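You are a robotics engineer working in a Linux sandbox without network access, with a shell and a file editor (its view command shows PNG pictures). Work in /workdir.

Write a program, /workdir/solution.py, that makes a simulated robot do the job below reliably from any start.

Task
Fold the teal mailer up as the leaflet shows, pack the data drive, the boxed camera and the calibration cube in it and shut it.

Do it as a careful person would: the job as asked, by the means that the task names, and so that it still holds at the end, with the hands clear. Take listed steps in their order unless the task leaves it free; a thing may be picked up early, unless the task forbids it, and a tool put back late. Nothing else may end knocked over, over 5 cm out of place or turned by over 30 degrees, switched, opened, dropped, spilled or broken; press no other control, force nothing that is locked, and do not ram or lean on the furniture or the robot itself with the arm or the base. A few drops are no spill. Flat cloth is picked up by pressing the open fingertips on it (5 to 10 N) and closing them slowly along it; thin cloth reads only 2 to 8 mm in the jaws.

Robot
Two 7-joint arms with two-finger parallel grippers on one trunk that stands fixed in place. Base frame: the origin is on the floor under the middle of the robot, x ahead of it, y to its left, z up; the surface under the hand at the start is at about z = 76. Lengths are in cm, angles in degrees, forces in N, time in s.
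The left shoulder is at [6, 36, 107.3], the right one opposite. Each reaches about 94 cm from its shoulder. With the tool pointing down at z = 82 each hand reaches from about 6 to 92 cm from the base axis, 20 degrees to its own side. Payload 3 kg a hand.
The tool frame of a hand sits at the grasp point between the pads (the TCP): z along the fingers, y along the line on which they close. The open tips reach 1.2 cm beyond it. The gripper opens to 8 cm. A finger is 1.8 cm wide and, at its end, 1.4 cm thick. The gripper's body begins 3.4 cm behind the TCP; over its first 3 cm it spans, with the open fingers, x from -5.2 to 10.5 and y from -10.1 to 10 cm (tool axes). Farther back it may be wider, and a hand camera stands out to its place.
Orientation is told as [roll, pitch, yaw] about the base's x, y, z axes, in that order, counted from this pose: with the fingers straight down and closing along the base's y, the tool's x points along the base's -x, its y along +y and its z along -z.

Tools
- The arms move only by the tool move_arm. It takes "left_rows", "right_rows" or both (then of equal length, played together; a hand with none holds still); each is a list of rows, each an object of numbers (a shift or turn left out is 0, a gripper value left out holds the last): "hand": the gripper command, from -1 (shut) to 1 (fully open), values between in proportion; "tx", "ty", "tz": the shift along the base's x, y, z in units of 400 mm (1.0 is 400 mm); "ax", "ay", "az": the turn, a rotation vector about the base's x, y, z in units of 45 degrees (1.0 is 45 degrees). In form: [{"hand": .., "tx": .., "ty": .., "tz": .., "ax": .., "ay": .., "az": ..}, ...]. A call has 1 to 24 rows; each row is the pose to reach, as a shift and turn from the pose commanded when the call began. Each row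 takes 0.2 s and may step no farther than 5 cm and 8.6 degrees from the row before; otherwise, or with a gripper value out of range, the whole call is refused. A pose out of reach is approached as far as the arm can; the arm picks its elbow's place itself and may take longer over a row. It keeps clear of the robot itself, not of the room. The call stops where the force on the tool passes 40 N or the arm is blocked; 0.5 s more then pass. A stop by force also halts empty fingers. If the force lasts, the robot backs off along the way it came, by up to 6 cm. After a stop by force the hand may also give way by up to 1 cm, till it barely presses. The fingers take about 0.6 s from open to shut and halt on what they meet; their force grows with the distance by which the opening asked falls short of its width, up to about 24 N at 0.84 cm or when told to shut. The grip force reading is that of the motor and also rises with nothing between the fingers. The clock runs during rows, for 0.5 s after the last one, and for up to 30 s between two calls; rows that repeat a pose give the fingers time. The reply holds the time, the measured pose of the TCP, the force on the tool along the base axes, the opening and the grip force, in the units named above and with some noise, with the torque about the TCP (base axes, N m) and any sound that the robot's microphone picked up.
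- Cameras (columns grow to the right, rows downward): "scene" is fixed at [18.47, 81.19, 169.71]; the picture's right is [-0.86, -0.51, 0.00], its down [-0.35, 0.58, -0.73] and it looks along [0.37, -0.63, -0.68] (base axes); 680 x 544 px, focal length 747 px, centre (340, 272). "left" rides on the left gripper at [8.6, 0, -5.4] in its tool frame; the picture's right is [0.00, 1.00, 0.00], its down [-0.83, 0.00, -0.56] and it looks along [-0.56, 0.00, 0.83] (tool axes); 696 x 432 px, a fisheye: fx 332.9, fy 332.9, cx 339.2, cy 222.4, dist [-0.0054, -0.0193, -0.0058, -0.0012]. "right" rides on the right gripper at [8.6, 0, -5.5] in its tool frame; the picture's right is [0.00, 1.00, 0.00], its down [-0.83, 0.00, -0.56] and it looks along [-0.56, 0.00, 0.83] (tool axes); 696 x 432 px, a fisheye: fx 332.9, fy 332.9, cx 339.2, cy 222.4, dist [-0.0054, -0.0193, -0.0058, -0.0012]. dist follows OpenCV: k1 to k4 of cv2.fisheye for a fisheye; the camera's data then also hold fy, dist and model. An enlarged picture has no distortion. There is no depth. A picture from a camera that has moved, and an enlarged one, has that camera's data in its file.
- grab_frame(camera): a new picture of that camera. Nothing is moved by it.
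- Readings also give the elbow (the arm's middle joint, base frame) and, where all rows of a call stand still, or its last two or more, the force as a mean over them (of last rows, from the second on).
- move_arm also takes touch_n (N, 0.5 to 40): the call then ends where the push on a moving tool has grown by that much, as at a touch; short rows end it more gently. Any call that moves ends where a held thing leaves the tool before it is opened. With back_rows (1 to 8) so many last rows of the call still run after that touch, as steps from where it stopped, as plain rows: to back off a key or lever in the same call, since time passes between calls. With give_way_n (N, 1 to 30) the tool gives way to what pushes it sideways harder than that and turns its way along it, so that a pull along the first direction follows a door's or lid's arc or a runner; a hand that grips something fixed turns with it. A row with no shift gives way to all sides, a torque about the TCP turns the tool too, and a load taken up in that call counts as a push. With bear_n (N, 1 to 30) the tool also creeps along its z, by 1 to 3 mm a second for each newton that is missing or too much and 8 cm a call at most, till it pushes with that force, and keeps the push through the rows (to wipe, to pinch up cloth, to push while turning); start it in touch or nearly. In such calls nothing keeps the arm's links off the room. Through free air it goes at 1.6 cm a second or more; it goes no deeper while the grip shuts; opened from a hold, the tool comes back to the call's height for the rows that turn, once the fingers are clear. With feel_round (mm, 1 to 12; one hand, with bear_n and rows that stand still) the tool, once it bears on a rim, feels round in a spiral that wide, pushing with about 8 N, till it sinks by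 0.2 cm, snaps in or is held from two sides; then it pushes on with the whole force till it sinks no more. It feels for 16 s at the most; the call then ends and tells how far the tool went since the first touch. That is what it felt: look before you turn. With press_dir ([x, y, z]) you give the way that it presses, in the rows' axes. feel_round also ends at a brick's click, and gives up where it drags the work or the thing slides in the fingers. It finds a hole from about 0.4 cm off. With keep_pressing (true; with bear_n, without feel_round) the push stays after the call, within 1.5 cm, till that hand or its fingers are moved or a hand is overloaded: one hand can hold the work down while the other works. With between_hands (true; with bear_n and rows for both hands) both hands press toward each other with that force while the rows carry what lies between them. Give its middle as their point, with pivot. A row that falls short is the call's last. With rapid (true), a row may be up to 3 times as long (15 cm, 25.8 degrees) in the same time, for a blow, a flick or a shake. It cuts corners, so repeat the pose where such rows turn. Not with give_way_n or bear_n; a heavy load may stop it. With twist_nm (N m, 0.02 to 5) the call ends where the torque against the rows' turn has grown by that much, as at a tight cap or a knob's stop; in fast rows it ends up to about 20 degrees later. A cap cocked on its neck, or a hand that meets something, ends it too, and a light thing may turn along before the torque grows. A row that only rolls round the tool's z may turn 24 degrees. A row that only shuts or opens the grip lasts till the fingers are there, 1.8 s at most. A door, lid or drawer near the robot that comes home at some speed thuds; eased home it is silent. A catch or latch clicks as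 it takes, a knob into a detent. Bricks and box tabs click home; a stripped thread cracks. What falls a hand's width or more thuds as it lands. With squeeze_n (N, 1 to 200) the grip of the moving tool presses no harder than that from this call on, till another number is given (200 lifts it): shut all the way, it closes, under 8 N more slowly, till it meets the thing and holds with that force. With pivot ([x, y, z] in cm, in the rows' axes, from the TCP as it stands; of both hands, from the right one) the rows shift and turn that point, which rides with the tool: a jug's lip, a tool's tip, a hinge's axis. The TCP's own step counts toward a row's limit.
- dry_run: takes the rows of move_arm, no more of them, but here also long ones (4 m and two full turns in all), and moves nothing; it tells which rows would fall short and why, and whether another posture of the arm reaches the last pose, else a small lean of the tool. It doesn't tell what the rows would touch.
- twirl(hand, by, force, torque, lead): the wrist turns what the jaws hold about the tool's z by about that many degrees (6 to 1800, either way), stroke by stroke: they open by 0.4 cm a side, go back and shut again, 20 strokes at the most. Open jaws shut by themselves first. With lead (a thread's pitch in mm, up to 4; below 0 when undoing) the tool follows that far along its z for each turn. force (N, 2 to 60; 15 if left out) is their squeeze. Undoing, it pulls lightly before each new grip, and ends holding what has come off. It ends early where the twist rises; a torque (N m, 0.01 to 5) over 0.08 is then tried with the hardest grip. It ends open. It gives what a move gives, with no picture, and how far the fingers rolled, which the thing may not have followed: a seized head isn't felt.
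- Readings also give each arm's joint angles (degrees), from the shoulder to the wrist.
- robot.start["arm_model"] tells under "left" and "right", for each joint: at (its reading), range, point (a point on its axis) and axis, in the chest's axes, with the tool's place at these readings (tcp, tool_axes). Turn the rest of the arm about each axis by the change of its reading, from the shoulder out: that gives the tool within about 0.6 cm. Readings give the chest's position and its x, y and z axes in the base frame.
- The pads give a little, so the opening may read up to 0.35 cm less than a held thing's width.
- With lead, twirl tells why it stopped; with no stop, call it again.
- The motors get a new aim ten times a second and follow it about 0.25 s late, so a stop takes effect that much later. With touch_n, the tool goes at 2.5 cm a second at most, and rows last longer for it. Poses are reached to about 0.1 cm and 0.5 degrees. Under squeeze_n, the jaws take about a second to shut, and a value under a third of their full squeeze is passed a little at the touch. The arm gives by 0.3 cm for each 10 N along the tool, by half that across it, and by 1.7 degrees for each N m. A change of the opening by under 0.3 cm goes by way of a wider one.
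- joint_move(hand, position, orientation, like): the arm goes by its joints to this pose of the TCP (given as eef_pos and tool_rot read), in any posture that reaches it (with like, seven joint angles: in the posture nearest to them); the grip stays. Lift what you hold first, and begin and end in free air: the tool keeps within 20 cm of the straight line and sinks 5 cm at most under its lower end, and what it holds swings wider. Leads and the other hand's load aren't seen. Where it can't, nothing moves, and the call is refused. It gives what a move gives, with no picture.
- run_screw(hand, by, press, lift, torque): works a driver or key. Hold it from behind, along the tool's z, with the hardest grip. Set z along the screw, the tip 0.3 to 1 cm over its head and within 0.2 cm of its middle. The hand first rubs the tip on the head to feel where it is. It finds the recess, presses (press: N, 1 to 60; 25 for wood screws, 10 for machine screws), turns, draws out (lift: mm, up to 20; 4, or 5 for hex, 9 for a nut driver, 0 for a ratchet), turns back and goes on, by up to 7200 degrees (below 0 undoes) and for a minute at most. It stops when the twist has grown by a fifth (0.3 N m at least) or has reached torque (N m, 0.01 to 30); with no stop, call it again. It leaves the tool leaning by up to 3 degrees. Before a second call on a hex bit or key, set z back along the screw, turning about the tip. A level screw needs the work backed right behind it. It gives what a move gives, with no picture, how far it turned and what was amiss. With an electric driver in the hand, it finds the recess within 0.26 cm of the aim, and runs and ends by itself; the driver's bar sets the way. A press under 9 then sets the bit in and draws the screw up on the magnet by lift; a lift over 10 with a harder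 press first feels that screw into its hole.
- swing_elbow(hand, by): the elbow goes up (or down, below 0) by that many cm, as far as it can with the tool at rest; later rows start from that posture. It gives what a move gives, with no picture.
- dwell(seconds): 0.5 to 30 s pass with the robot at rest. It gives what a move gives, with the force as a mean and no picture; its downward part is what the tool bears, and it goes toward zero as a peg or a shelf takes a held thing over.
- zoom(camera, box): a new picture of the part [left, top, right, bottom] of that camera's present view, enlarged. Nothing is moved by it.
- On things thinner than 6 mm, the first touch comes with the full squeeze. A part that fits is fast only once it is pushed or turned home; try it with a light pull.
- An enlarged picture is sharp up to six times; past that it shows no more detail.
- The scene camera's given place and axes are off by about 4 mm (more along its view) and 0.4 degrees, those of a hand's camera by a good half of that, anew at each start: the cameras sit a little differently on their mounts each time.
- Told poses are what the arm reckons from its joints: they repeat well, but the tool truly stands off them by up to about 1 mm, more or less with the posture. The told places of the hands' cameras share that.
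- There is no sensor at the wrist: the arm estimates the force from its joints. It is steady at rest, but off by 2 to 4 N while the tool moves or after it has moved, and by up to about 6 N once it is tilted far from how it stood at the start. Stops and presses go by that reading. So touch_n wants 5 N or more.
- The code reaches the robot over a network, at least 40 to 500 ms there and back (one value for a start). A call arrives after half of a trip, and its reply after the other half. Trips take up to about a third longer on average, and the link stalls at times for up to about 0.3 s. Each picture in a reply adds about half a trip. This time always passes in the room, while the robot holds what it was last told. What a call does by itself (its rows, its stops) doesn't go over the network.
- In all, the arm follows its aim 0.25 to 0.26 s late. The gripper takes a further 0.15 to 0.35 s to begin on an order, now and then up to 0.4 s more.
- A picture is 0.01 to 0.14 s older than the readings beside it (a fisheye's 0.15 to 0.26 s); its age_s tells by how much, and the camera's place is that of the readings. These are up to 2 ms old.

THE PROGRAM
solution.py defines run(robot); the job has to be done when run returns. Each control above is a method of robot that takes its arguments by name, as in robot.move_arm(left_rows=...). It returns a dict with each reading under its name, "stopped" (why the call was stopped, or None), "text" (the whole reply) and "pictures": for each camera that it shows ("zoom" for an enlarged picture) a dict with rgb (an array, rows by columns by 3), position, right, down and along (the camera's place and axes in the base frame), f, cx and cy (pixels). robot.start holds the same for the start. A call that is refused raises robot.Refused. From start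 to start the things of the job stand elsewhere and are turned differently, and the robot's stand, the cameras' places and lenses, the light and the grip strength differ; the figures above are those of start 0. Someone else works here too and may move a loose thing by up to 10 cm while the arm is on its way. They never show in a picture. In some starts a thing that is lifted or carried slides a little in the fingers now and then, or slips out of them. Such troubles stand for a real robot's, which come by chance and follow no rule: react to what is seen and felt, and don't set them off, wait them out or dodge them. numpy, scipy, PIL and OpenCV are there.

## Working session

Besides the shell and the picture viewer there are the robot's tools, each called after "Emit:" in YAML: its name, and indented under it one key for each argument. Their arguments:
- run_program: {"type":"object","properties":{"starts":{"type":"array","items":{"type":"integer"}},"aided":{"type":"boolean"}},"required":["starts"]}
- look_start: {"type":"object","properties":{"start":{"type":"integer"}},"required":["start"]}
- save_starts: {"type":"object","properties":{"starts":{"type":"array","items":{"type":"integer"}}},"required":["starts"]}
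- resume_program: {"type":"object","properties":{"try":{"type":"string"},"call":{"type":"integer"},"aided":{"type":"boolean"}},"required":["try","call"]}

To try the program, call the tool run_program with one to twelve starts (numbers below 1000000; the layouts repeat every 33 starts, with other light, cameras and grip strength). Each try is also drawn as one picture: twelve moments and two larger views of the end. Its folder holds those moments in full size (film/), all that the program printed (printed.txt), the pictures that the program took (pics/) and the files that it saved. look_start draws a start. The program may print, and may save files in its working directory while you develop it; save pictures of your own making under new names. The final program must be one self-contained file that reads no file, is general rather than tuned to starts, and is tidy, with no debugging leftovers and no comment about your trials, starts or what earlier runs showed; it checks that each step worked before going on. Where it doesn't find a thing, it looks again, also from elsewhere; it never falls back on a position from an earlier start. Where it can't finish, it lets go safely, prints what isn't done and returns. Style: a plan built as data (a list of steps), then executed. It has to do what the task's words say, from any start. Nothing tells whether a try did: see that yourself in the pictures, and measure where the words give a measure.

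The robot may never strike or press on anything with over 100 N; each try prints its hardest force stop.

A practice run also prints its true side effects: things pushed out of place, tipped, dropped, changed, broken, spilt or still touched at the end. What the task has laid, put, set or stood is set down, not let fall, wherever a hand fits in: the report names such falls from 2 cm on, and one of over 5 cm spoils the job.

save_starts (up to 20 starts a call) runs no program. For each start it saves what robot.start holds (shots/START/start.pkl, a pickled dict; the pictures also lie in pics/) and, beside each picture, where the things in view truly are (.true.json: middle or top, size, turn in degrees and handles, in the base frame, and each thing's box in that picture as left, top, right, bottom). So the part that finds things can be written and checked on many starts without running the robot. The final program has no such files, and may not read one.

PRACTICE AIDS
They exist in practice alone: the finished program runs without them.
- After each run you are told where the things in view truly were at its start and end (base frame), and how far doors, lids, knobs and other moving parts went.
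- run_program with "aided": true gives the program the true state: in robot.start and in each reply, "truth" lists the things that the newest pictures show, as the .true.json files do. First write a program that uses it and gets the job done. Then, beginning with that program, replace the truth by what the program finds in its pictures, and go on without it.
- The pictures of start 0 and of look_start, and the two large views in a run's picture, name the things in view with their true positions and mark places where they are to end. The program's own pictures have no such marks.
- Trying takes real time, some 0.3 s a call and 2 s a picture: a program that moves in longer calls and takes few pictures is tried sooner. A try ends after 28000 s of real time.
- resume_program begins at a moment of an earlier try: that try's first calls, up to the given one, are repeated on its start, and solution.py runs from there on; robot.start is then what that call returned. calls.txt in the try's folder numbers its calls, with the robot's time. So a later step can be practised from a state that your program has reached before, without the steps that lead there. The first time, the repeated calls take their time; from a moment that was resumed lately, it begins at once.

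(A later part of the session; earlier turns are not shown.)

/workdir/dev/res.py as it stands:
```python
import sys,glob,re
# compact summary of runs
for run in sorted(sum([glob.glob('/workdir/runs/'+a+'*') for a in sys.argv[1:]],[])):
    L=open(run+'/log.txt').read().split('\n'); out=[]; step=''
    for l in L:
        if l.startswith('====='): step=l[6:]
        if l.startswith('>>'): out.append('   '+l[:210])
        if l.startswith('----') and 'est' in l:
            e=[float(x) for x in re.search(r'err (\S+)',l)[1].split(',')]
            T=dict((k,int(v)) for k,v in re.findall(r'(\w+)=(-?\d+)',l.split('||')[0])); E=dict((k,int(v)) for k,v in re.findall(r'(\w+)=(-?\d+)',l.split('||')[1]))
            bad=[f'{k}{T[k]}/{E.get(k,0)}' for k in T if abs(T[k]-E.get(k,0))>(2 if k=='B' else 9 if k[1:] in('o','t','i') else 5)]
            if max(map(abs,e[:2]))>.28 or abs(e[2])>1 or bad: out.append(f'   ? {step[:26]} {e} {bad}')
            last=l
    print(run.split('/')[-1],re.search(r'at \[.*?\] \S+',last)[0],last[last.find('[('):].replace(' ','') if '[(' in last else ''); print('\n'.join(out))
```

Emit:
run_program:
  starts: [3,9,2,4,5,7,8,10]
  aided: true

```text
start 3: the program ran to its end; ended at 633 s after 232 calls; force stops 1, the hardest at 45 N; side effects: none; picture: runs/064_start3/film.png
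truly, at the start (base frame, cm): teal mailer middle [58.6, 30.5, 76.1], turned -113.0 degrees; data drive middle [60.8, -16.6, 77.3], turned -29.0 degrees; teal mailer inside top [59.0, 30.4, 76.3], turned -113.0 degrees; boxed camera middle [64.0, -9.8, 77.7], turned -22.0 degrees; calibration cube middle [57.9, -23.0, 77.8], turned -13.0 degrees; post tray middle [60.8, -16.6, 76.6], turned -25.0 degrees; teal mailer front wall middle [50.8, 33.9, 76.1], turned to 0.0 degrees (shut 90.0, open 0.0); teal mailer right front ear middle [46.3, 23.3, 76.1], turned to -0.0 degrees (shut 90.0, open 0.0); teal mailer right outer wall middle [53.8, 19.3, 76.1], turned to -0.0 degrees (shut 90.0, open 0.0); toy eggplant middle [82.2, -19.7, 77.6], turned -81.0 degrees; teal mailer right wall top middle [52.5, 16.3, 76.1], turned to 0.0 degrees (shut 90.0, open 0.0); teal mailer left front ear middle [55.4, 44.4, 76.1], turned to -0.0 degrees (shut 90.0, open 0.0); teal mailer right inner wall middle [51.2, 13.4, 76.1], turned to 0.0 degrees (shut 90.0, open 0.0); teal mailer back wall middle [66.5, 27.2, 76.1], turned to -0.0 degrees (shut 90.0, open 0.0); teal mailer left outer wall middle [63.4, 41.8, 76.1], turned to -0.0 degrees (shut 90.0, open 0.0); teal mailer right back ear middle [61.8, 16.7, 76.1], turned to 0.0 degrees (shut 90.0, open 0.0)
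truly, at the end (base frame, cm): teal mailer middle [51.6, 16.9, 76.1], turned -91.0 degrees; data drive middle [60.8, -16.6, 77.3], turned -29.0 degrees; teal mailer inside top [52.0, 16.9, 76.3], turned -91.0 degrees; boxed camera middle [64.0, -9.8, 77.7], turned -22.0 degrees; calibration cube middle [57.9, -23.0, 77.8], turned -13.0 degrees; teal mailer tuck flap middle [57.6, 16.8, 95.4], turned to 0.8 degrees (shut 90.0, open 0.0); teal mailer right lid wing middle [57.8, 6.5, 87.5], turned to 0.3 degrees (shut 90.0, open 0.0); teal mailer left lid wing middle [58.1, 27.1, 87.5], turned to 0.5 degrees (shut 90.0, open 0.0); teal mailer lid middle [58.0, 16.8, 87.4], turned to 11.2 degrees (shut 90.0, open 0.0); teal mailer left inner wall middle [51.8, 28.1, 82.2], turned to 72.1 degrees (shut 90.0, open 0.0); teal mailer left wall top middle [51.8, 30.5, 80.5], turned to 35.4 degrees (shut 90.0, open 0.0); teal mailer right back ear middle [55.1, 7.8, 79.3], turned to 89.3 degrees (shut 90.0, open 0.0); teal mailer left back ear middle [55.3, 25.8, 79.3], turned to 90.3 degrees (shut 90.0, open 0.0); teal mailer right front ear middle [48.1, 8.1, 79.1], turned to 93.6 degrees (shut 90.0, open 0.0); teal mailer left front ear middle [48.4, 25.9, 79.1], turned to 89.5 degrees (shut 90.0, open 0.0); teal mailer left outer wall middle [51.8, 28.3, 78.2], turned to 43.4 degrees (shut 90.0, open 0.0)
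truly, parts that move: teal mailer front wall turns from 90 (shut) to 0 (open) degrees: 0 at the start, -0.1 to 145.3 on the way, 86.5 at the end; teal mailer right front ear turns from 90 (shut) to 0 (open) degrees: -0 at the start, -19.9 to 160.1 on the way, 93.6 at the end; teal mailer right outer wall turns from 90 (shut) to 0 (open) degrees: -0 at the start, -0 to 19.3 on the way, 7.1 at the end; teal mailer right wall top turns from 90 (shut) to 0 (open) degrees: 0 at the start, -0.4 to 1.1 on the way, 0.9 at the end; teal mailer left front ear turns from 90 (shut) to 0 (open) degrees: -0 at the start, -19.9 to 159 on the way, 89.5 at the end; teal mailer right inner wall turns from 90 (shut) to 0 (open) degrees: 0 at the start, 0 to 0.5 on the way, 0.4 at the end; teal mailer back wall turns from 90 (shut) to 0 (open) degrees: -0 at the start, -0 to 145.8 on the way, 81 at the end; teal mailer left outer wall turns from 90 (shut) to 0 (open) degrees: -0 at the start, -0.1 to 90.6 on the way, 43.4 at the end
break the creases of the front and back walls: right hand out of reach, approached as far as the arm can: row 14 (row 14: the arm would meet the other arm; short by 1.4 cm and 0.0 degrees)
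fold the left side wall over and lock it: stopped in row 7 (left hand): the force on the tool passed its limit at 45 N (the readings are from after the stop); the commanded pose is now the measured one
Not done: fold the left side wall over and lock it; fold the right side wall over and lock it; set the box handy for packing; pack the data drive; pack the boxed camera; pack the calibration cube; fold the left wing in; fold the r

start 9: the program ran to its end; ended at 968 s after 397 calls; force stops 0; side effects: none; picture: runs/064_start9/film.png
truly, at the start (base frame, cm): teal mailer middle [63.6, 14.8, 76.1], turned -85.0 degrees; data drive middle [71.8, -26.9, 77.3], turned -18.0 degrees; teal mailer inside top [64.0, 14.8, 76.3], turned -85.0 degrees; boxed camera middle [73.6, -19.6, 77.7], turned -11.0 degrees; calibration cube middle [70.1, -33.7, 77.8], turned -2.0 degrees; teal mailer front wall middle [55.1, 14.1, 76.1], turned to -0.0 degrees (shut 90.0, open 0.0); teal mailer left outer wall middle [62.6, 27.0, 76.1], turned to -0.0 degrees (shut 90.0, open 0.0); teal mailer left front ear middle [54.2, 25.6, 76.1], turned to -0.0 degrees (shut 90.0, open 0.0); teal mailer left wall top middle [62.3, 30.2, 76.1], turned to 0.0 degrees (shut 90.0, open 0.0); teal mailer back wall middle [72.1, 15.5, 76.1], turned to -0.0 degrees (shut 90.0, open 0.0); teal mailer left back ear middle [71.0, 26.9, 76.1], turned to 0.0 degrees (shut 90.0, open 0.0); teal mailer left inner wall middle [62.0, 33.4, 76.1], turned to 0.0 degrees (shut 90.0, open 0.0); teal mailer right front ear middle [56.1, 2.7, 76.1], turned to -0.0 degrees (shut 90.0, open 0.0); teal mailer right outer wall middle [64.6, 2.6, 76.1], turned to -0.0 degrees (shut 90.0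, open 0.0); teal mailer right back ear middle [72.9, 4.1, 76.1], turned to 0.0 degrees (shut 90.0, open 0.0); teal mailer right wall top middle [64.8, -0.6, 76.1], turned to 0.0 degrees (shut 90.0, open 0.0)
truly, at the end (base frame, cm): teal mailer left wall top middle [60.5, 17.7, 82.0], turned to 85.4 degrees (shut 90.0, open 0.0); teal mailer right wall top middle [60.1, -0.3, 82.0], turned to 88.6 degrees (shut 90.0, open 0.0); teal mailer lid middle [60.3, 8.7, 81.9], turned to 89.1 degrees (shut 90.0, open 0.0); teal mailer left lid wing middle [60.4, 16.9, 79.8], turned to 90.7 degrees (shut 90.0, open 0.0); teal mailer right lid wing middle [60.1, 0.6, 79.8], turned to 91.5 degrees (shut 90.0, open 0.0); teal mailer left inner wall middle [60.5, 17.3, 79.2], turned to 93.8 degrees (shut 90.0, open 0.0); teal mailer left outer wall middle [60.5, 18.1, 79.1], turned to 89.5 degrees (shut 90.0, open 0.0); teal mailer right outer wall middle [60.1, -0.6, 79.1], turned to 89.5 degrees (shut 90.0, open 0.0); teal mailer right inner wall middle [60.1, 0.1, 79.1], turned to 90.7 degrees (shut 90.0, open 0.0); teal mailer back wall middle [65.9, 8.6, 79.1], turned to 91.3 degrees (shut 90.0, open 0.0); teal mailer front wall middle [54.6, 8.8, 79.0], turned to 88.6 degrees (shut 90.0, open 0.0)
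truly, parts that move: teal mailer front wall turns from 90 (shut) to 0 (open) degrees: -0 at the start, -0.3 to 143.4 on the way, 88.6 at the end; teal mailer left outer wall turns from 90 (shut) to 0 (open) degrees: -0 at the start, -0.3 to 90.6 on the way, 89.5 at the end; teal mailer left front ear turns from 90 (shut) to 0 (open) degrees: -0 at the start, -14.8 to 159.2 on the way, 89.5 at the end; teal mailer left wall top turns from 90 (shut) to 0 (open) degrees: 0 at the start, -0.4 to 86.1 on the way, 85.4 at the end; teal mailer back wall turns from 90 (shut) to 0 (open) degrees: -0 at the start, -0 to 146.6 on the way, 91.3 at the end; teal mailer left back ear turns from 90 (shut) to 0 (open) degrees: 0 at the start, -11.2 to 158.4 on the way, 89.5 at the end; teal mailer left inner wall turns from 90 (shut) to 0 (open) degrees: 0 at the start, 0 to 109.5 on the way, 93.8 at the end; teal mailer right front ear turns from 90 (shut) to 0 (open) degrees: -0 at the start, -14.8 to 158.7 on the way, 89.5 at the end
stand the front wall up: the hand did not meet the card
fold the right back ear in: right hand out of reach, approached as far as the arm can: row 7 (row 7: the arm would meet the other arm; short by 1.8 cm and 0.0 degrees)
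The mailer is folded, packed and shut.

start 2: the program ran to its end; ended at 778 s after 355 calls; force stops 0; side effects: none; picture: runs/064_start2/film.png
truly, at the start (base frame, cm): teal mailer middle [60.1, 10.6, 76.1], turned -85.0 degrees; data drive middle [62.5, -24.7, 77.3], turned -128.0 degrees; teal mailer inside top [60.5, 10.6, 76.3], turned -85.0 degrees; boxed camera middle [68.7, -28.9, 77.7], turned -121.0 degrees; calibration cube middle [56.7, -20.8, 77.8], turned -112.0 degrees; teal mailer front wall middle [51.6, 9.8, 76.1], turned to 0.0 degrees (shut 90.0, open 0.0); teal mailer left outer wall middle [59.0, 22.8, 76.1], turned to -0.0 degrees (shut 90.0, open 0.0); teal mailer left front ear middle [50.7, 21.3, 76.1], turned to -0.0 degrees (shut 90.0, open 0.0); teal mailer left wall top middle [58.8, 26.0, 76.1], turned to 0.0 degrees (shut 90.0, open 0.0); teal mailer back wall middle [68.6, 11.3, 76.1], turned to -0.0 degrees (shut 90.0, open 0.0); post tray middle [62.5, -24.7, 76.6], turned -124.0 degrees; teal mailer left back ear middle [67.5, 22.7, 76.1], turned to 0.0 degrees (shut 90.0, open 0.0); teal mailer left inner wall middle [58.5, 29.2, 76.1], turned to 0.0 degrees (shut 90.0, open 0.0); teal mailer right front ear middle [52.7, -1.6, 76.1], turned to -0.0 degrees (shut 90.0, open 0.0); teal mailer right outer wall middle [61.1, -1.6, 76.1], turned to -0.0 degrees (shut 90.0, open 0.0); teal mailer right back ear middle [69.4, -0.2, 76.1], turned to 0.0 degrees (shut 90.0, open 0.0)
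truly, at the end (base frame, cm): teal mailer right wall top middle [52.9, 1.7, 82.0], turned to 82.6 degrees (shut 90.0, open 0.0); teal mailer left wall top middle [52.8, 19.7, 82.0], turned to 83.7 degrees (shut 90.0, open 0.0); teal mailer lid middle [52.9, 10.7, 81.7], turned to 91.1 degrees (shut 90.0, open 0.0); teal mailer right lid wing middle [52.9, 2.5, 79.6], turned to 90.7 degrees (shut 90.0, open 0.0); teal mailer left lid wing middle [52.9, 18.8, 79.6], turned to 92.1 degrees (shut 90.0, open 0.0); teal mailer right inner wall middle [52.9, 2.1, 79.2], turned to 96.6 degrees (shut 90.0, open 0.0); teal mailer right outer wall middle [52.9, 1.3, 79.1], turned to 89.6 degrees (shut 90.0, open 0.0); teal mailer left inner wall middle [52.8, 19.3, 79.2], turned to 95.6 degrees (shut 90.0, open 0.0); teal mailer left outer wall middle [52.8, 20.1, 79.1], turned to 89.6 degrees (shut 90.0, open 0.0); teal mailer left front ear middle [49.6, 19.7, 79.0], turned to 89.9 degrees (shut 90.0, open 0.0); teal mailer back wall middle [58.4, 10.7, 79.1], turned to 91.3 degrees (shut 90.0, open 0.0); teal mailer tuck flap middle [47.5, 10.7, 78.9], turned to 88.4 degrees (shut 90.0, open 0.0); teal mailer front wall middle [47.1, 10.7, 79.0], turned to 87.9 degrees (shut 90.0, open 0.0)
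truly, parts that move: teal mailer front wall turns from 90 (shut) to 0 (open) degrees: 0 at the start, 0 to 145.4 on the way, 87.9 at the end; teal mailer left outer wall turns from 90 (shut) to 0 (open) degrees: -0 at the start, -0 to 90.5 on the way, 89.6 at the end; teal mailer left front ear turns from 90 (shut) to 0 (open) degrees: -0 at the start, -20.2 to 161.7 on the way, 89.9 at the end; teal mailer left wall top turns from 90 (shut) to 0 (open) degrees: 0 at the start, -0.4 to 83.7 on the way, 83.7 at the end; teal mailer back wall turns from 90 (shut) to 0 (open) degrees: -0 at the start, -0 to 147.6 on the way, 91.3 at the end; teal mailer left back ear turns from 90 (shut) to 0 (open) degrees: 0 at the start, -13 to 159.3 on the way, 89.9 at the end; teal mailer left inner wall turns from 90 (shut) to 0 (open) degrees: 0 at the start, 0 to 109.5 on the way, 95.6 at the end; teal mailer right front ear turns from 90 (shut) to 0 (open) degrees: -0 at the start, -20.2 to 159.1 on the way, 89.5 at the end
The mailer is folded, packed and shut.

start 4: the program ran to its end; ended at 797 s after 372 calls; force stops 0; side effects: none; picture: runs/064_start4/film.png
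truly, at the start (base frame, cm): teal mailer middle [55.7, 29.5, 76.1], turned -89.0 degrees; data drive middle [57.7, -11.4, 77.3], turned -140.0 degrees; teal mailer inside top [56.1, 29.5, 76.3], turned -89.0 degrees; boxed camera middle [62.9, -16.8, 77.7], turned -133.0 degrees; calibration cube middle [52.9, -6.4, 77.8], turned -124.0 degrees; teal mailer left outer wall middle [55.5, 41.7, 76.1], turned to -0.0 degrees (shut 90.0, open 0.0); teal mailer left back ear middle [63.9, 41.1, 76.1], turned to 0.0 degrees (shut 90.0, open 0.0); teal mailer back wall middle [64.2, 29.6, 76.1], turned to -0.0 degrees (shut 90.0, open 0.0); teal mailer left wall top middle [55.4, 45.0, 76.1], turned to 0.0 degrees (shut 90.0, open 0.0); teal mailer left front ear middle [47.1, 40.8, 76.1], turned to -0.0 degrees (shut 90.0, open 0.0); teal mailer front wall middle [47.1, 29.3, 76.1], turned to 0.0 degrees (shut 90.0, open 0.0); post tray middle [57.7, -11.4, 76.6], turned -136.0 degrees; teal mailer left inner wall middle [55.4, 48.1, 76.1], turned to 0.0 degrees (shut 90.0, open 0.0); teal mailer left lid wing middle [72.5, 40.1, 76.1], turned to 0.0 degrees (shut 90.0, open 0.0); teal mailer lid middle [72.6, 29.8, 76.1], turned to -0.0 degrees (shut 90.0, open 0.0); teal mailer right outer wall middle [55.9, 17.2, 76.1], turned to -0.0 degrees (shut 90.0, open 0.0)
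truly, at the end (base frame, cm): teal mailer right wall top middle [56.2, 7.7, 82.0], turned to 84.9 degrees (shut 90.0, open 0.0); teal mailer left wall top middle [55.9, 25.8, 82.0], turned to 84.7 degrees (shut 90.0, open 0.0); teal mailer lid middle [56.1, 16.8, 81.7], turned to 91.1 degrees (shut 90.0, open 0.0); teal mailer right lid wing middle [56.2, 8.6, 79.6], turned to 90.7 degrees (shut 90.0, open 0.0); teal mailer left lid wing middle [56.0, 24.9, 79.6], turned to 90.9 degrees (shut 90.0, open 0.0); teal mailer right inner wall middle [56.1, 8.1, 79.2], turned to 94.4 degrees (shut 90.0, open 0.0); teal mailer right outer wall middle [56.2, 7.4, 79.1], turned to 89.5 degrees (shut 90.0, open 0.0); teal mailer left inner wall middle [55.9, 25.4, 79.2], turned to 94.6 degrees (shut 90.0, open 0.0); teal mailer left outer wall middle [55.9, 26.1, 79.1], turned to 89.6 degrees (shut 90.0, open 0.0); teal mailer back wall middle [61.6, 16.8, 79.1], turned to 91.3 degrees (shut 90.0, open 0.0); teal mailer front wall middle [50.3, 16.7, 79.0], turned to 88.7 degrees (shut 90.0, open 0.0); teal mailer tuck flap middle [50.6, 16.7, 78.9], turned to 88.5 degrees (shut 90.0, open 0.0); post tray middle [57.7, -11.4, 76.6], turned -136.0 degrees
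truly, parts that move: teal mailer left outer wall turns from 90 (shut) to 0 (open) degrees: -0 at the start, -0.1 to 90.6 on the way, 89.6 at the end; teal mailer left back ear turns from 90 (shut) to 0 (open) degrees: 0 at the start, -13.3 to 158 on the way, 90 at the end; teal mailer back wall turns from 90 (shut) to 0 (open) degrees: -0 at the start, -0 to 148.1 on the way, 91.3 at the end; teal mailer left wall top turns from 90 (shut) to 0 (open) degrees: 0 at the start, -0.4 to 84.7 on the way, 84.7 at the end; teal mailer left front ear turns from 90 (shut) to 0 (open) degrees: -0 at the start, -15.1 to 160.8 on the way, 89.9 at the end; teal mailer front wall turns from 90 (shut) to 0 (open) degrees: 0 at the start, 0 to 143.6 on the way, 88.7 at the end; teal mailer left inner wall turns from 90 (shut) to 0 (open) degrees: 0 at the start, 0 to 107.6 on the way, 94.6 at the end; teal mailer left lid wing turns from 90 (shut) to 0 (open) degrees: 0 at the start, -0.1 to 157.9 on the way, 90.9 at the end
The mailer is folded, packed and shut.

start 5: the program ran to its end; ended at 770 s after 342 calls; force stops 0; side effects: none; picture: runs/064_start5/film.png
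truly, at the start (base frame, cm): teal mailer middle [54.7, 12.2, 76.1], turned -120.0 degrees; data drive middle [58.0, -28.7, 77.3], turned -27.0 degrees; teal mailer inside top [55.1, 12.0, 76.3], turned -120.0 degrees; boxed camera middle [60.9, -21.8, 77.7], turned -20.0 degrees; calibration cube middle [55.2, -35.1, 77.8], turned -11.0 degrees; teal mailer front wall middle [47.4, 16.5, 76.1], turned to 0.0 degrees (shut 90.0, open 0.0); teal mailer right front ear middle [41.7, 6.5, 76.1], turned to -0.0 degrees (shut 90.0, open 0.0); teal mailer right outer wall middle [48.6, 1.6, 76.1], turned to -0.0 degrees (shut 90.0, open 0.0); teal mailer back wall middle [62.1, 7.9, 76.1], turned to -0.0 degrees (shut 90.0, open 0.0); teal mailer left front ear middle [53.2, 26.3, 76.1], turned to -0.0 degrees (shut 90.0, open 0.0); teal mailer left outer wall middle [60.9, 22.8, 76.1], turned to -0.0 degrees (shut 90.0, open 0.0); post tray middle [58.0, -28.7, 76.6], turned -23.0 degrees; teal mailer right wall top middle [46.9, -1.2, 76.1], turned to 0.0 degrees (shut 90.0, open 0.0); teal mailer right back ear middle [56.2, -2.0, 76.1], turned to 0.0 degrees (shut 90.0, open 0.0); teal mailer left wall top middle [62.5, 25.6, 76.1], turned to 0.0 degrees (shut 90.0, open 0.0); teal mailer left back ear middle [67.8, 17.9, 76.1], turned to 0.0 degrees (shut 90.0, open 0.0)
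truly, at the end (base frame, cm): teal mailer right wall top middle [53.3, -0.2, 82.0], turned to 84.7 degrees (shut 90.0, open 0.0); teal mailer left wall top middle [53.5, 17.8, 82.0], turned to 88.8 degrees (shut 90.0, open 0.0); teal mailer lid middle [53.4, 8.8, 81.7], turned to 91.1 degrees (shut 90.0, open 0.0); teal mailer right lid wing middle [53.3, 0.7, 79.6], turned to 92.3 degrees (shut 90.0, open 0.0); teal mailer left lid wing middle [53.5, 17.0, 79.6], turned to 90.4 degrees (shut 90.0, open 0.0); teal mailer right inner wall middle [53.3, 0.2, 79.2], turned to 94.5 degrees (shut 90.0, open 0.0); teal mailer right outer wall middle [53.3, -0.5, 79.1], turned to 89.5 degrees (shut 90.0, open 0.0); teal mailer left outer wall middle [53.5, 18.2, 79.1], turned to 89.5 degrees (shut 90.0, open 0.0); teal mailer left inner wall middle [53.5, 17.4, 79.1], turned to 90.5 degrees (shut 90.0, open 0.0); teal mailer back wall middle [59.0, 8.8, 79.1], turned to 91.3 degrees (shut 90.0, open 0.0); teal mailer front wall middle [47.6, 8.9, 79.0], turned to 88.2 degrees (shut 90.0, open 0.0); teal mailer tuck flap middle [48.0, 8.9, 78.9], turned to 88.5 degrees (shut 90.0, open 0.0)
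truly, parts that move: teal mailer front wall turns from 90 (shut) to 0 (open) degrees: 0 at the start, 0 to 143.2 on the way, 88.2 at the end; teal mailer right front ear turns from 90 (shut) to 0 (open) degrees: -0 at the start, -14.4 to 159.9 on the way, 89.5 at the end; teal mailer right outer wall turns from 90 (shut) to 0 (open) degrees: -0 at the start, -0.1 to 90.5 on the way, 89.5 at the end; teal mailer back wall turns from 90 (shut) to 0 (open) degrees: -0 at the start, -0 to 148 on the way, 91.3 at the end; teal mailer left front ear turns from 90 (shut) to 0 (open) degrees: -0 at the start, -14.4 to 159.3 on the way, 89.8 at the end; teal mailer left outer wall turns from 90 (shut) to 0 (open) degrees: -0 at the start, -0 to 90.6 on the way, 89.5 at the end; teal mailer right wall top turns from 90 (shut) to 0 (open) degrees: 0 at the start, -0.4 to 85 on the way, 84.7 at the end; teal mailer right back ear turns from 90 (shut) to 0 (open) degrees: 0 at the start, -27.8 to 152.7 on the way, 89.5 at the end
The mailer is folded, packed and shut.

start 7: the program ran to its end; ended at 800 s after 359 calls; force stops 0; side effects: none; picture: runs/064_start7/film.png
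truly, at the start (base frame, cm): teal mailer middle [61.5, 12.8, 76.1], turned -115.0 degrees; data drive middle [63.5, -24.6, 77.3], turned -158.0 degrees; teal mailer inside top [61.9, 12.7, 76.3], turned -115.0 degrees; boxed camera middle [66.8, -31.4, 77.7], turned -151.0 degrees; calibration cube middle [60.5, -18.3, 77.8], turned -142.0 degrees; teal mailer left front ear middle [58.7, 26.8, 76.1], turned to -0.0 degrees (shut 90.0, open 0.0); teal mailer left outer wall middle [66.7, 24.0, 76.1], turned to -0.0 degrees (shut 90.0, open 0.0); teal mailer left wall top middle [68.1, 26.9, 76.1], turned to 0.0 degrees (shut 90.0, open 0.0); teal mailer left inner wall middle [69.4, 29.8, 76.1], turned to 0.0 degrees (shut 90.0, open 0.0); teal mailer front wall middle [53.8, 16.4, 76.1], turned to 0.0 degrees (shut 90.0, open 0.0); teal mailer left back ear middle [74.0, 19.7, 76.1], turned to 0.0 degrees (shut 90.0, open 0.0); teal mailer back wall middle [69.3, 9.2, 76.1], turned to -0.0 degrees (shut 90.0, open 0.0); post tray middle [63.5, -24.6, 76.6], turned -154.0 degrees; teal mailer right front ear middle [49.1, 6.0, 76.1], turned to -0.0 degrees (shut 90.0, open 0.0); teal mailer left lid wing middle [81.3, 15.0, 76.1], turned to 0.0 degrees (shut 90.0, open 0.0); teal mailer right outer wall middle [56.4, 1.7, 76.1], turned to -0.0 degrees (shut 90.0, open 0.0)
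truly, at the end (base frame, cm): teal mailer right wall top middle [54.4, -0.1, 82.0], turned to 84.3 degrees (shut 90.0, open 0.0); teal mailer left wall top middle [54.4, 18.0, 82.0], turned to 84.0 degrees (shut 90.0, open 0.0); teal mailer lid middle [54.5, 8.9, 81.7], turned to 91.9 degrees (shut 90.0, open 0.0); teal mailer right lid wing middle [54.5, 0.7, 79.6], turned to 90.0 degrees (shut 90.0, open 0.0); teal mailer left lid wing middle [54.5, 17.0, 79.6], turned to 94.8 degrees (shut 90.0, open 0.0); teal mailer right inner wall middle [54.4, 0.3, 79.2], turned to 95.0 degrees (shut 90.0, open 0.0); teal mailer right outer wall middle [54.4, -0.4, 79.1], turned to 89.5 degrees (shut 90.0, open 0.0); teal mailer left inner wall middle [54.4, 17.6, 79.2], turned to 95.3 degrees (shut 90.0, open 0.0); teal mailer left outer wall middle [54.4, 18.3, 79.1], turned to 89.5 degrees (shut 90.0, open 0.0); teal mailer back wall middle [60.0, 8.9, 79.1], turned to 90.4 degrees (shut 90.0, open 0.0); teal mailer tuck flap middle [49.0, 9.0, 79.0], turned to 87.5 degrees (shut 90.0, open 0.0); teal mailer front wall middle [48.6, 9.0, 79.0], turned to 87.9 degrees (shut 90.0, open 0.0); post tray middle [63.5, -24.6, 76.6], turned -154.0 degrees
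truly, parts that move: teal mailer left front ear turns from 90 (shut) to 0 (open) degrees: -0 at the start, -14.7 to 159.6 on the way, 89.5 at the end; teal mailer left outer wall turns from 90 (shut) to 0 (open) degrees: -0 at the start, -0 to 90.5 on the way, 89.5 at the end; teal mailer left wall top turns from 90 (shut) to 0 (open) degrees: 0 at the start, -0.4 to 84 on the way, 84 at the end; teal mailer left inner wall turns from 90 (shut) to 0 (open) degrees: 0 at the start, 0 to 110.8 on the way, 95.3 at the end; teal mailer front wall turns from 90 (shut) to 0 (open) degrees: 0 at the start, 0 to 143.4 on the way, 87.9 at the end; teal mailer left back ear turns from 90 (shut) to 0 (open) degrees: 0 at the start, -13.1 to 157.6 on the way, 89.5 at the end; teal mailer back wall turns from 90 (shut) to 0 (open) degrees: -0 at the start, -0 to 148 on the way, 90.4 at the end; teal mailer right front ear turns from 90 (shut) to 0 (open) degrees: -0 at the start, -14.7 to 159.2 on the way, 89.5 at the end
The mailer is folded, packed and shut.

start 8: the program ran to its end; ended at 791 s after 360 calls; force stops 0; side effects: none; picture: runs/064_start8/film.png
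truly, at the start (base frame, cm): teal mailer middle [53.8, 16.0, 76.1], turned -95.0 degrees; data drive middle [58.9, -22.1, 77.3], turned 100.0 degrees; teal mailer inside top [54.2, 16.0, 76.3], turned -95.0 degrees; boxed camera middle [51.6, -23.9, 77.7], turned 107.0 degrees; calibration cube middle [65.7, -20.3, 77.8], turned 116.0 degrees; post tray middle [58.9, -22.1, 76.6], turned 104.0 degrees; toy eggplant middle [77.2, -29.7, 77.6], turned -81.0 degrees; teal mailer right inner wall middle [52.1, -2.6, 76.1], turned to 0.0 degrees (shut 90.0, open 0.0); teal mailer left outer wall middle [54.9, 28.2, 76.1], turned to -0.0 degrees (shut 90.0, open 0.0); teal mailer left wall top middle [55.2, 31.4, 76.1], turned to 0.0 degrees (shut 90.0, open 0.0); teal mailer left back ear middle [63.2, 26.7, 76.1], turned to 0.0 degrees (shut 90.0, open 0.0); teal mailer left front ear middle [46.4, 28.2, 76.1], turned to -0.0 degrees (shut 90.0, open 0.0); teal mailer left inner wall middle [55.4, 34.6, 76.1], turned to 0.0 degrees (shut 90.0, open 0.0); teal mailer right wall top middle [52.4, 0.6, 76.1], turned to 0.0 degrees (shut 90.0, open 0.0); teal mailer back wall middle [62.3, 15.2, 76.1], turned to -0.0 degrees (shut 90.0, open 0.0); teal mailer front wall middle [45.3, 16.8, 76.1], turned to 0.0 degrees (shut 90.0, open 0.0)
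truly, at the end (base frame, cm): teal mailer right wall top middle [53.7, -0.4, 82.0], turned to 88.6 degrees (shut 90.0, open 0.0); teal mailer left wall top middle [53.3, 17.6, 82.0], turned to 87.6 degrees (shut 90.0, open 0.0); teal mailer lid middle [53.5, 8.6, 81.7], turned to 90.9 degrees (shut 90.0, open 0.0); teal mailer right lid wing middle [53.7, 0.4, 79.6], turned to 90.3 degrees (shut 90.0, open 0.0); teal mailer left lid wing middle [53.3, 16.7, 79.6], turned to 94.6 degrees (shut 90.0, open 0.0); teal mailer right inner wall middle [53.7, 0.0, 79.1], turned to 90.7 degrees (shut 90.0, open 0.0); teal mailer right outer wall middle [53.7, -0.7, 79.1], turned to 89.5 degrees (shut 90.0, open 0.0); teal mailer left outer wall middle [53.3, 18.0, 79.1], turned to 89.5 degrees (shut 90.0, open 0.0); teal mailer left inner wall middle [53.3, 17.3, 79.1], turned to 91.6 degrees (shut 90.0, open 0.0); teal mailer left front ear middle [50.0, 17.5, 79.0], turned to 89.8 degrees (shut 90.0, open 0.0); teal mailer back wall middle [59.1, 8.8, 79.1], turned to 91.3 degrees (shut 90.0, open 0.0); teal mailer tuck flap middle [48.1, 8.5, 79.0], turned to 88.6 degrees (shut 90.0, open 0.0); teal mailer front wall middle [47.7, 8.5, 79.0], turned to 87.7 degrees (shut 90.0, open 0.0); post tray middle [58.9, -22.1, 76.6], turned 104.0 degrees
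truly, parts that move: teal mailer right inner wall turns from 90 (shut) to 0 (open) degrees: 0 at the start, 0 to 108.4 on the way, 90.7 at the end; teal mailer left outer wall turns from 90 (shut) to 0 (open) degrees: -0 at the start, -0 to 90.6 on the way, 89.5 at the end; teal mailer left wall top turns from 90 (shut) to 0 (open) degrees: 0 at the start, -0.4 to 88.1 on the way, 87.6 at the end; teal mailer left back ear turns from 90 (shut) to 0 (open) degrees: 0 at the start, -13.1 to 158.5 on the way, 89.8 at the end; teal mailer left front ear turns from 90 (shut) to 0 (open) degrees: -0 at the start, -20 to 159.9 on the way, 89.8 at the end; teal mailer left inner wall turns from 90 (shut) to 0 (open) degrees: 0 at the start, 0 to 107.8 on the way, 91.6 at the end; teal mailer right wall top turns from 90 (shut) to 0 (open) degrees: 0 at the start, -0.4 to 88.9 on the way, 88.6 at the end; teal mailer back wall turns from 90 (shut) to 0 (open) degrees: -0 at the start, -0 to 148 on the way, 91.3 at the end
The mailer is folded, packed and shut.

start 10: the program ran to its end; ended at 898 s after 359 calls; force stops 0; side effects: none; picture: runs/064_start10/film.png
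truly, at the start (base frame, cm): teal mailer middle [57.0, 9.9, 76.1], turned -97.0 degrees; data drive middle [63.7, -25.3, 77.3], turned -160.0 degrees; teal mailer inside top [57.4, 9.8, 76.3], turned -97.0 degrees; boxed camera middle [66.7, -32.2, 77.7], turned -153.0 degrees; calibration cube middle [60.8, -18.9, 77.8], turned -144.0 degrees; teal mailer left outer wall middle [58.5, 22.0, 76.1], turned to -0.0 degrees (shut 90.0, open 0.0); teal mailer left front ear middle [50.1, 22.3, 76.1], turned to -0.0 degrees (shut 90.0, open 0.0); teal mailer left wall top middle [59.0, 25.2, 76.1], turned to 0.0 degrees (shut 90.0, open 0.0); teal mailer front wall middle [48.5, 11.0, 76.1], turned to 0.0 degrees (shut 90.0, open 0.0); teal mailer left inner wall middle [59.4, 28.4, 76.1], turned to 0.0 degrees (shut 90.0, open 0.0); post tray middle [63.7, -25.3, 76.6], turned -156.0 degrees; teal mailer left back ear middle [66.8, 20.2, 76.1], turned to 0.0 degrees (shut 90.0, open 0.0); teal mailer back wall middle [65.5, 8.8, 76.1], turned to -0.0 degrees (shut 90.0, open 0.0); teal mailer right front ear middle [47.2, -0.4, 76.1], turned to -0.0 degrees (shut 90.0, open 0.0); teal mailer right outer wall middle [55.4, -2.3, 76.1], turned to -0.0 degrees (shut 90.0, open 0.0); teal mailer left lid wing middle [75.2, 18.0, 76.1], turned to 0.0 degrees (shut 90.0, open 0.0)
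truly, at the end (base frame, cm): teal mailer right wall top middle [53.0, 0.1, 82.0], turned to 87.4 degrees (shut 90.0, open 0.0); teal mailer left wall top middle [53.7, 18.2, 82.0], turned to 84.6 degrees (shut 90.0, open 0.0); teal mailer lid middle [53.6, 9.1, 81.7], turned to 93.5 degrees (shut 90.0, open 0.0); teal mailer right lid wing middle [53.3, 1.0, 79.6], turned to 91.2 degrees (shut 90.0, open 0.0); teal mailer left lid wing middle [53.9, 17.2, 79.6], turned to 93.4 degrees (shut 90.0, open 0.0); teal mailer right inner wall middle [53.0, 0.5, 79.1], turned to 91.9 degrees (shut 90.0, open 0.0); teal mailer right outer wall middle [53.0, -0.2, 79.1], turned to 89.5 degrees (shut 90.0, open 0.0); teal mailer left inner wall middle [53.7, 17.8, 79.2], turned to 94.6 degrees (shut 90.0, open 0.0); teal mailer left outer wall middle [53.7, 18.5, 79.1], turned to 89.5 degrees (shut 90.0, open 0.0); teal mailer back wall middle [59.1, 8.9, 79.1], turned to 88.8 degrees (shut 90.0, open 0.0); teal mailer front wall middle [47.6, 9.4, 79.0], turned to 87.7 degrees (shut 90.0, open 0.0); post tray middle [63.7, -25.3, 76.6], turned -156.0 degrees
truly, parts that move: teal mailer left outer wall turns from 90 (shut) to 0 (open) degrees: -0 at the start, -0 to 90.6 on the way, 89.5 at the end; teal mailer left front ear turns from 90 (shut) to 0 (open) degrees: -0 at the start, -25.8 to 161.8 on the way, 89.5 at the end; teal mailer left wall top turns from 90 (shut) to 0 (open) degrees: 0 at the start, -0.5 to 85.2 on the way, 84.6 at the end; teal mailer front wall turns from 90 (shut) to 0 (open) degrees: 0 at the start, 0 to 147.4 on the way, 87.7 at the end; teal mailer left inner wall turns from 90 (shut) to 0 (open) degrees: 0 at the start, 0 to 109.3 on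 the way, 94.6 at the end; teal mailer left back ear turns from 90 (shut) to 0 (open) degrees: 0 at the start, -12 to 159.2 on the way, 89.5 at the end; teal mailer back wall turns from 90 (shut) to 0 (open) degrees: -0 at the start, -0 to 147 on the way, 88.8 at the end; teal mailer right front ear turns from 90 (shut) to 0 (open) degrees: -0 at the start, -25.8 to 157.9 on the way, 89.5 at the end
The mailer is folded, packed and shut.
```

```bash
cd /workdir/dev; python res.py 064; grep -h "inhand" ../runs/064_start{2,4,5,7,8,9,10}/log.txt | grep seat | sed 's/.*\(g[0-9.]*\) .*inhand/\1 /' | tr '\n' ';' | cut -c1-2500
```

```text
064_start10 at [53.35  9.15] -2.1 [('rive',[0.6,-4.4,0.3],-180),('mera',[0.5,3.7,0.3],-180),('cube',[-0.7,-0.3,0.3],-180)]
   ? break the creases of the f [0.39, -0.19, 0.1] []
   ? stand the front wall up [0.38, -0.19, 0.3] ['Rfe-11/0']
   ? stand the back wall up [0.19, -0.11, -0.4] ['Rfe-11/0']
   ? fold the right back ear in [0.01, 0.05, -0.2] ['Lfe-11/0']
   ? fold the right front ear i [0.08, 0.08, 0.1] ['Lfe-11/0']
   ? pack the boxed camera [0.31, 0.17, 0.3] []
   ? fold the left wing in [0.17, -0.29, -0.1] ['Lw94/87']
   ? fold the right wing in [0.11, -0.24, -0.6] ['Lw94/87']
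   ? bend the tuck [0.03, 0.13, -0.4] ['Lw93/87']
   ? shut the lid with the tuck [0.07, 0.16, -0.1] ['Lw93/87']
   >> The mailer is folded, packed and shut.
064_start2 at [52.85 10.7 ] 0.3 [('rive',[0.5,-4.7,0.3],-179),('mera',[0.5,3.4,0.3],180),('cube',[-1.1,-0.6,0.3],-90)]
   ? stand the front wall up [0.14, 0.02, 0.3] ['Rfe-8/0']
   ? stand the back wall up [0.03, 0.11, -0.1] ['Rfe-8/0']
   ? fold the right back ear in [0.12, -0.08, 0.1] ['Lfe-8/0']
   ? fold the right front ear i [0.12, -0.07, 0.1] ['Lfe-8/0']
   >> The mailer is folded, packed and shut.
064_start3 at [51.6 16.9] -1.0 
   >> break the creases of the front and back walls: right hand out of reach, approached as far as the arm can: row 14 (row 14: the arm would meet the other arm; short by 1.4 cm and 0.0 degrees)
   ? stand the front wall up [0.23, 0.13, 0.1] ['Rfe-7/0']
   ? stand the back wall up [0.2, 0.14, -0.2] ['B82/89', 'Lid12/0', 'Rfe-7/0']
   ? fold the right back ear in [-0.01, -0.07, -0.1] ['B77/85', 'Lid12/0', 'Lfe-7/0']
   ? fold the right front ear i [0.06, -0.03, 0.0] ['B77/85', 'Lid12/0', 'Lfe-7/0']
   ? fold the left back ear in [0.19, 0.14, -0.2] ['B77/86', 'Lid12/0']
   ? fold the left front ear in [0.21, 0.11, -0.1] ['B77/86', 'Lid12/0']
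   ? bring the back wall uprigh [0.21, 0.11, -0.1] ['B77/86', 'Lid12/0']
   >> fold the left side wall over and lock it: stopped in row 7 (left hand): the force on the tool passed its limit at 45 N (the readings are from after the stop); the commanded pose is now the measured one
   ? fold the left side wall ov [0.09, -0.03, 0.2] ['Lid11/0', 'Lt35/45', 'Li72/48']
   >> Not done: fold the left side wall over and lock it; fold the right side wall over and lock it; set the box handy for packing; pack the data drive; pack the boxed camera; pack the calibration cube; fold the l
064_start4 at [56.05 16.75] 0.9 [('rive',[0.3,-4.8,0.3],-180),('mera',[0.3,3.3,0.3],-180),('cube',[-1.3,-0.4,0.3],-90)]
   >> The mailer is folded, packed and shut.
064_start5 at [53.4  8.8] -0.6 [('rive',[0.7,-4.7,0.3],0),('mera',[0.4,3.4,0.3],0),('cube',[-0.9,-0.4,0.3],0)]
   >> The mailer is folded, packed and shut.
064_start7 at [54.4   8.95] 0.0 [('rive',[0.6,-4.8,0.3],-180),('mera',[0.5,3.2,0.3],-180),('cube',[-0.7,-0.7,0.3],-180)]
   ? fold the right front ear i [0.25, 0.31, 0.1] []
   ? fold the right side wall o [0.41, -0.13, 0.5] []
   ? set the box handy for pack [0.41, -0.13, 0.5] []
   ? pack the data drive [0.42, -0.17, 0.5] []
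   ? pack the boxed camera [0.42, -0.16, 0.5] []
   ? pack the calibration cube [0.41, -0.17, 0.5] []
   ? shut the lid with the tuck [0.12, 0.34, 0.0] []
   >> The mailer is folded, packed and shut.
064_start8 at [53.5   8.65] 1.2 [('rive',[0.6,-4.8,0.3],-179),('mera',[0.4,3.2,0.3],180),('cube',[-0.8,-0.7,0.3],90)]
   ? stand the front wall up [0.1, -0.04, 0.1] ['Rfe-7/0']
   ? stand the back wall up [-0.04, 0.05, 0.0] ['Rfe-7/0']
   ? fold the right back ear in [0.11, 0.1, 0.1] ['Lfe-7/0']
   ? fold the right front ear i [0.08, 0.16, 0.0] ['Lfe-7/0']
   >> The mailer is folded, packed and shut.
064_start9 at [60.3  8.7] -1.2 [('rive',[0.8,-4.7,0.3],0),('mera',[0.4,3.4,0.3],0),('cube',[-0.6,-0.5,0.3],-1)]
   >> stand the front wall up: the hand did not meet the card
   ? stand the back wall up [-0.04, 0.04, -0.2] ['B87/90']
   >> fold the right back ear in: right hand out of reach, approached as far as the arm can: row 7 (row 7: the arm would meet the other arm; short by 1.8 cm and 0.0 degrees)
   ? set the box handy for pack [0.29, 0.09, 0.1] []
   >> The mailer is folded, packed and shut.
g4.44 [-0.58 0.02 1.05] t0;g4.44 [-0.53 0.05 1.49] t3;g3.54 [-0.82 0.05 1.39] t0;g3.54 [-0.76 0.08 1.4 ] t0;g2.70 [0.19 0.09 1.67] t0;g2.70 [0.17 0.09 1.71] t0;g4.44 [-0.55 -0.04 1.09] t0;g4.44 [-0.59 0.03 1.47] t3;g3.55 [-0.69 0  1.39] t0;g3.55 [-0.68 -0.03 1.38] t0;g2.71 [0.17 0.02 1.67] t0;g2.71 [0.14 0.02 1.67] t0;g4.45 [-0.56 -0.05 1.08] t0;g4.45 [-0.6 -0.01 1.1 ] t0;g3.55 [-0.7  0.05 1.38] t0;g3.55 [-0.69 -0.04 1.39] t0;g2.72 [-0.03 -0.01 1.73] t0;g2.72 [0.01 -0.01 1.7 ] t0;g4.45 [-0.28 -0.05 1.12] t0;g4.45 [-0.29 -0.03 1.08] t0;g3.55 [-0.45 0.02 1.34] t0;g3.55 [-0.46 0.02 1.36] t0;g2.70 [0.25 -0.02 1.62] t0;g2.70 [0.2 0.03 1.65] t0;g4.44 [-0.54 0.03 1.02] t0;g4.44 [-0.47 0.04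 1.07] t0;g3.55 [-0.82 0.02 1.33] t0;g3.55 [-0.8 -0.02 1.37] t0;g2.71 [-0.08 -0.02 1.64] t0;g2.71 [-0.03 -0.05 1.69] t0;g4.44 [-0.57 -0.06 1.01] t0;g4.44 [-0.57 -0.04 1.02] t0;g3.54 [-0.77 -0.04 1.35] t0;g3.54 [-0.76 -0.12 1.4 ] t0;g2.70 [-0.03 -0.09 1.72] t1;g2.70 [-0.07 -0.12 1.76] t0;g4.44 [-0.49 0.04 1.13] t0;g4.44 [-0.46 -0.01 1.13] t0;g3.57 [-0.7  0.01 1.42] t0;g3.57 [-0.69 0.04 1.46] t0;g2.73 [0.12 -0  1.62] t0;g2.73 [0.15 -0  1.67] t0;
```

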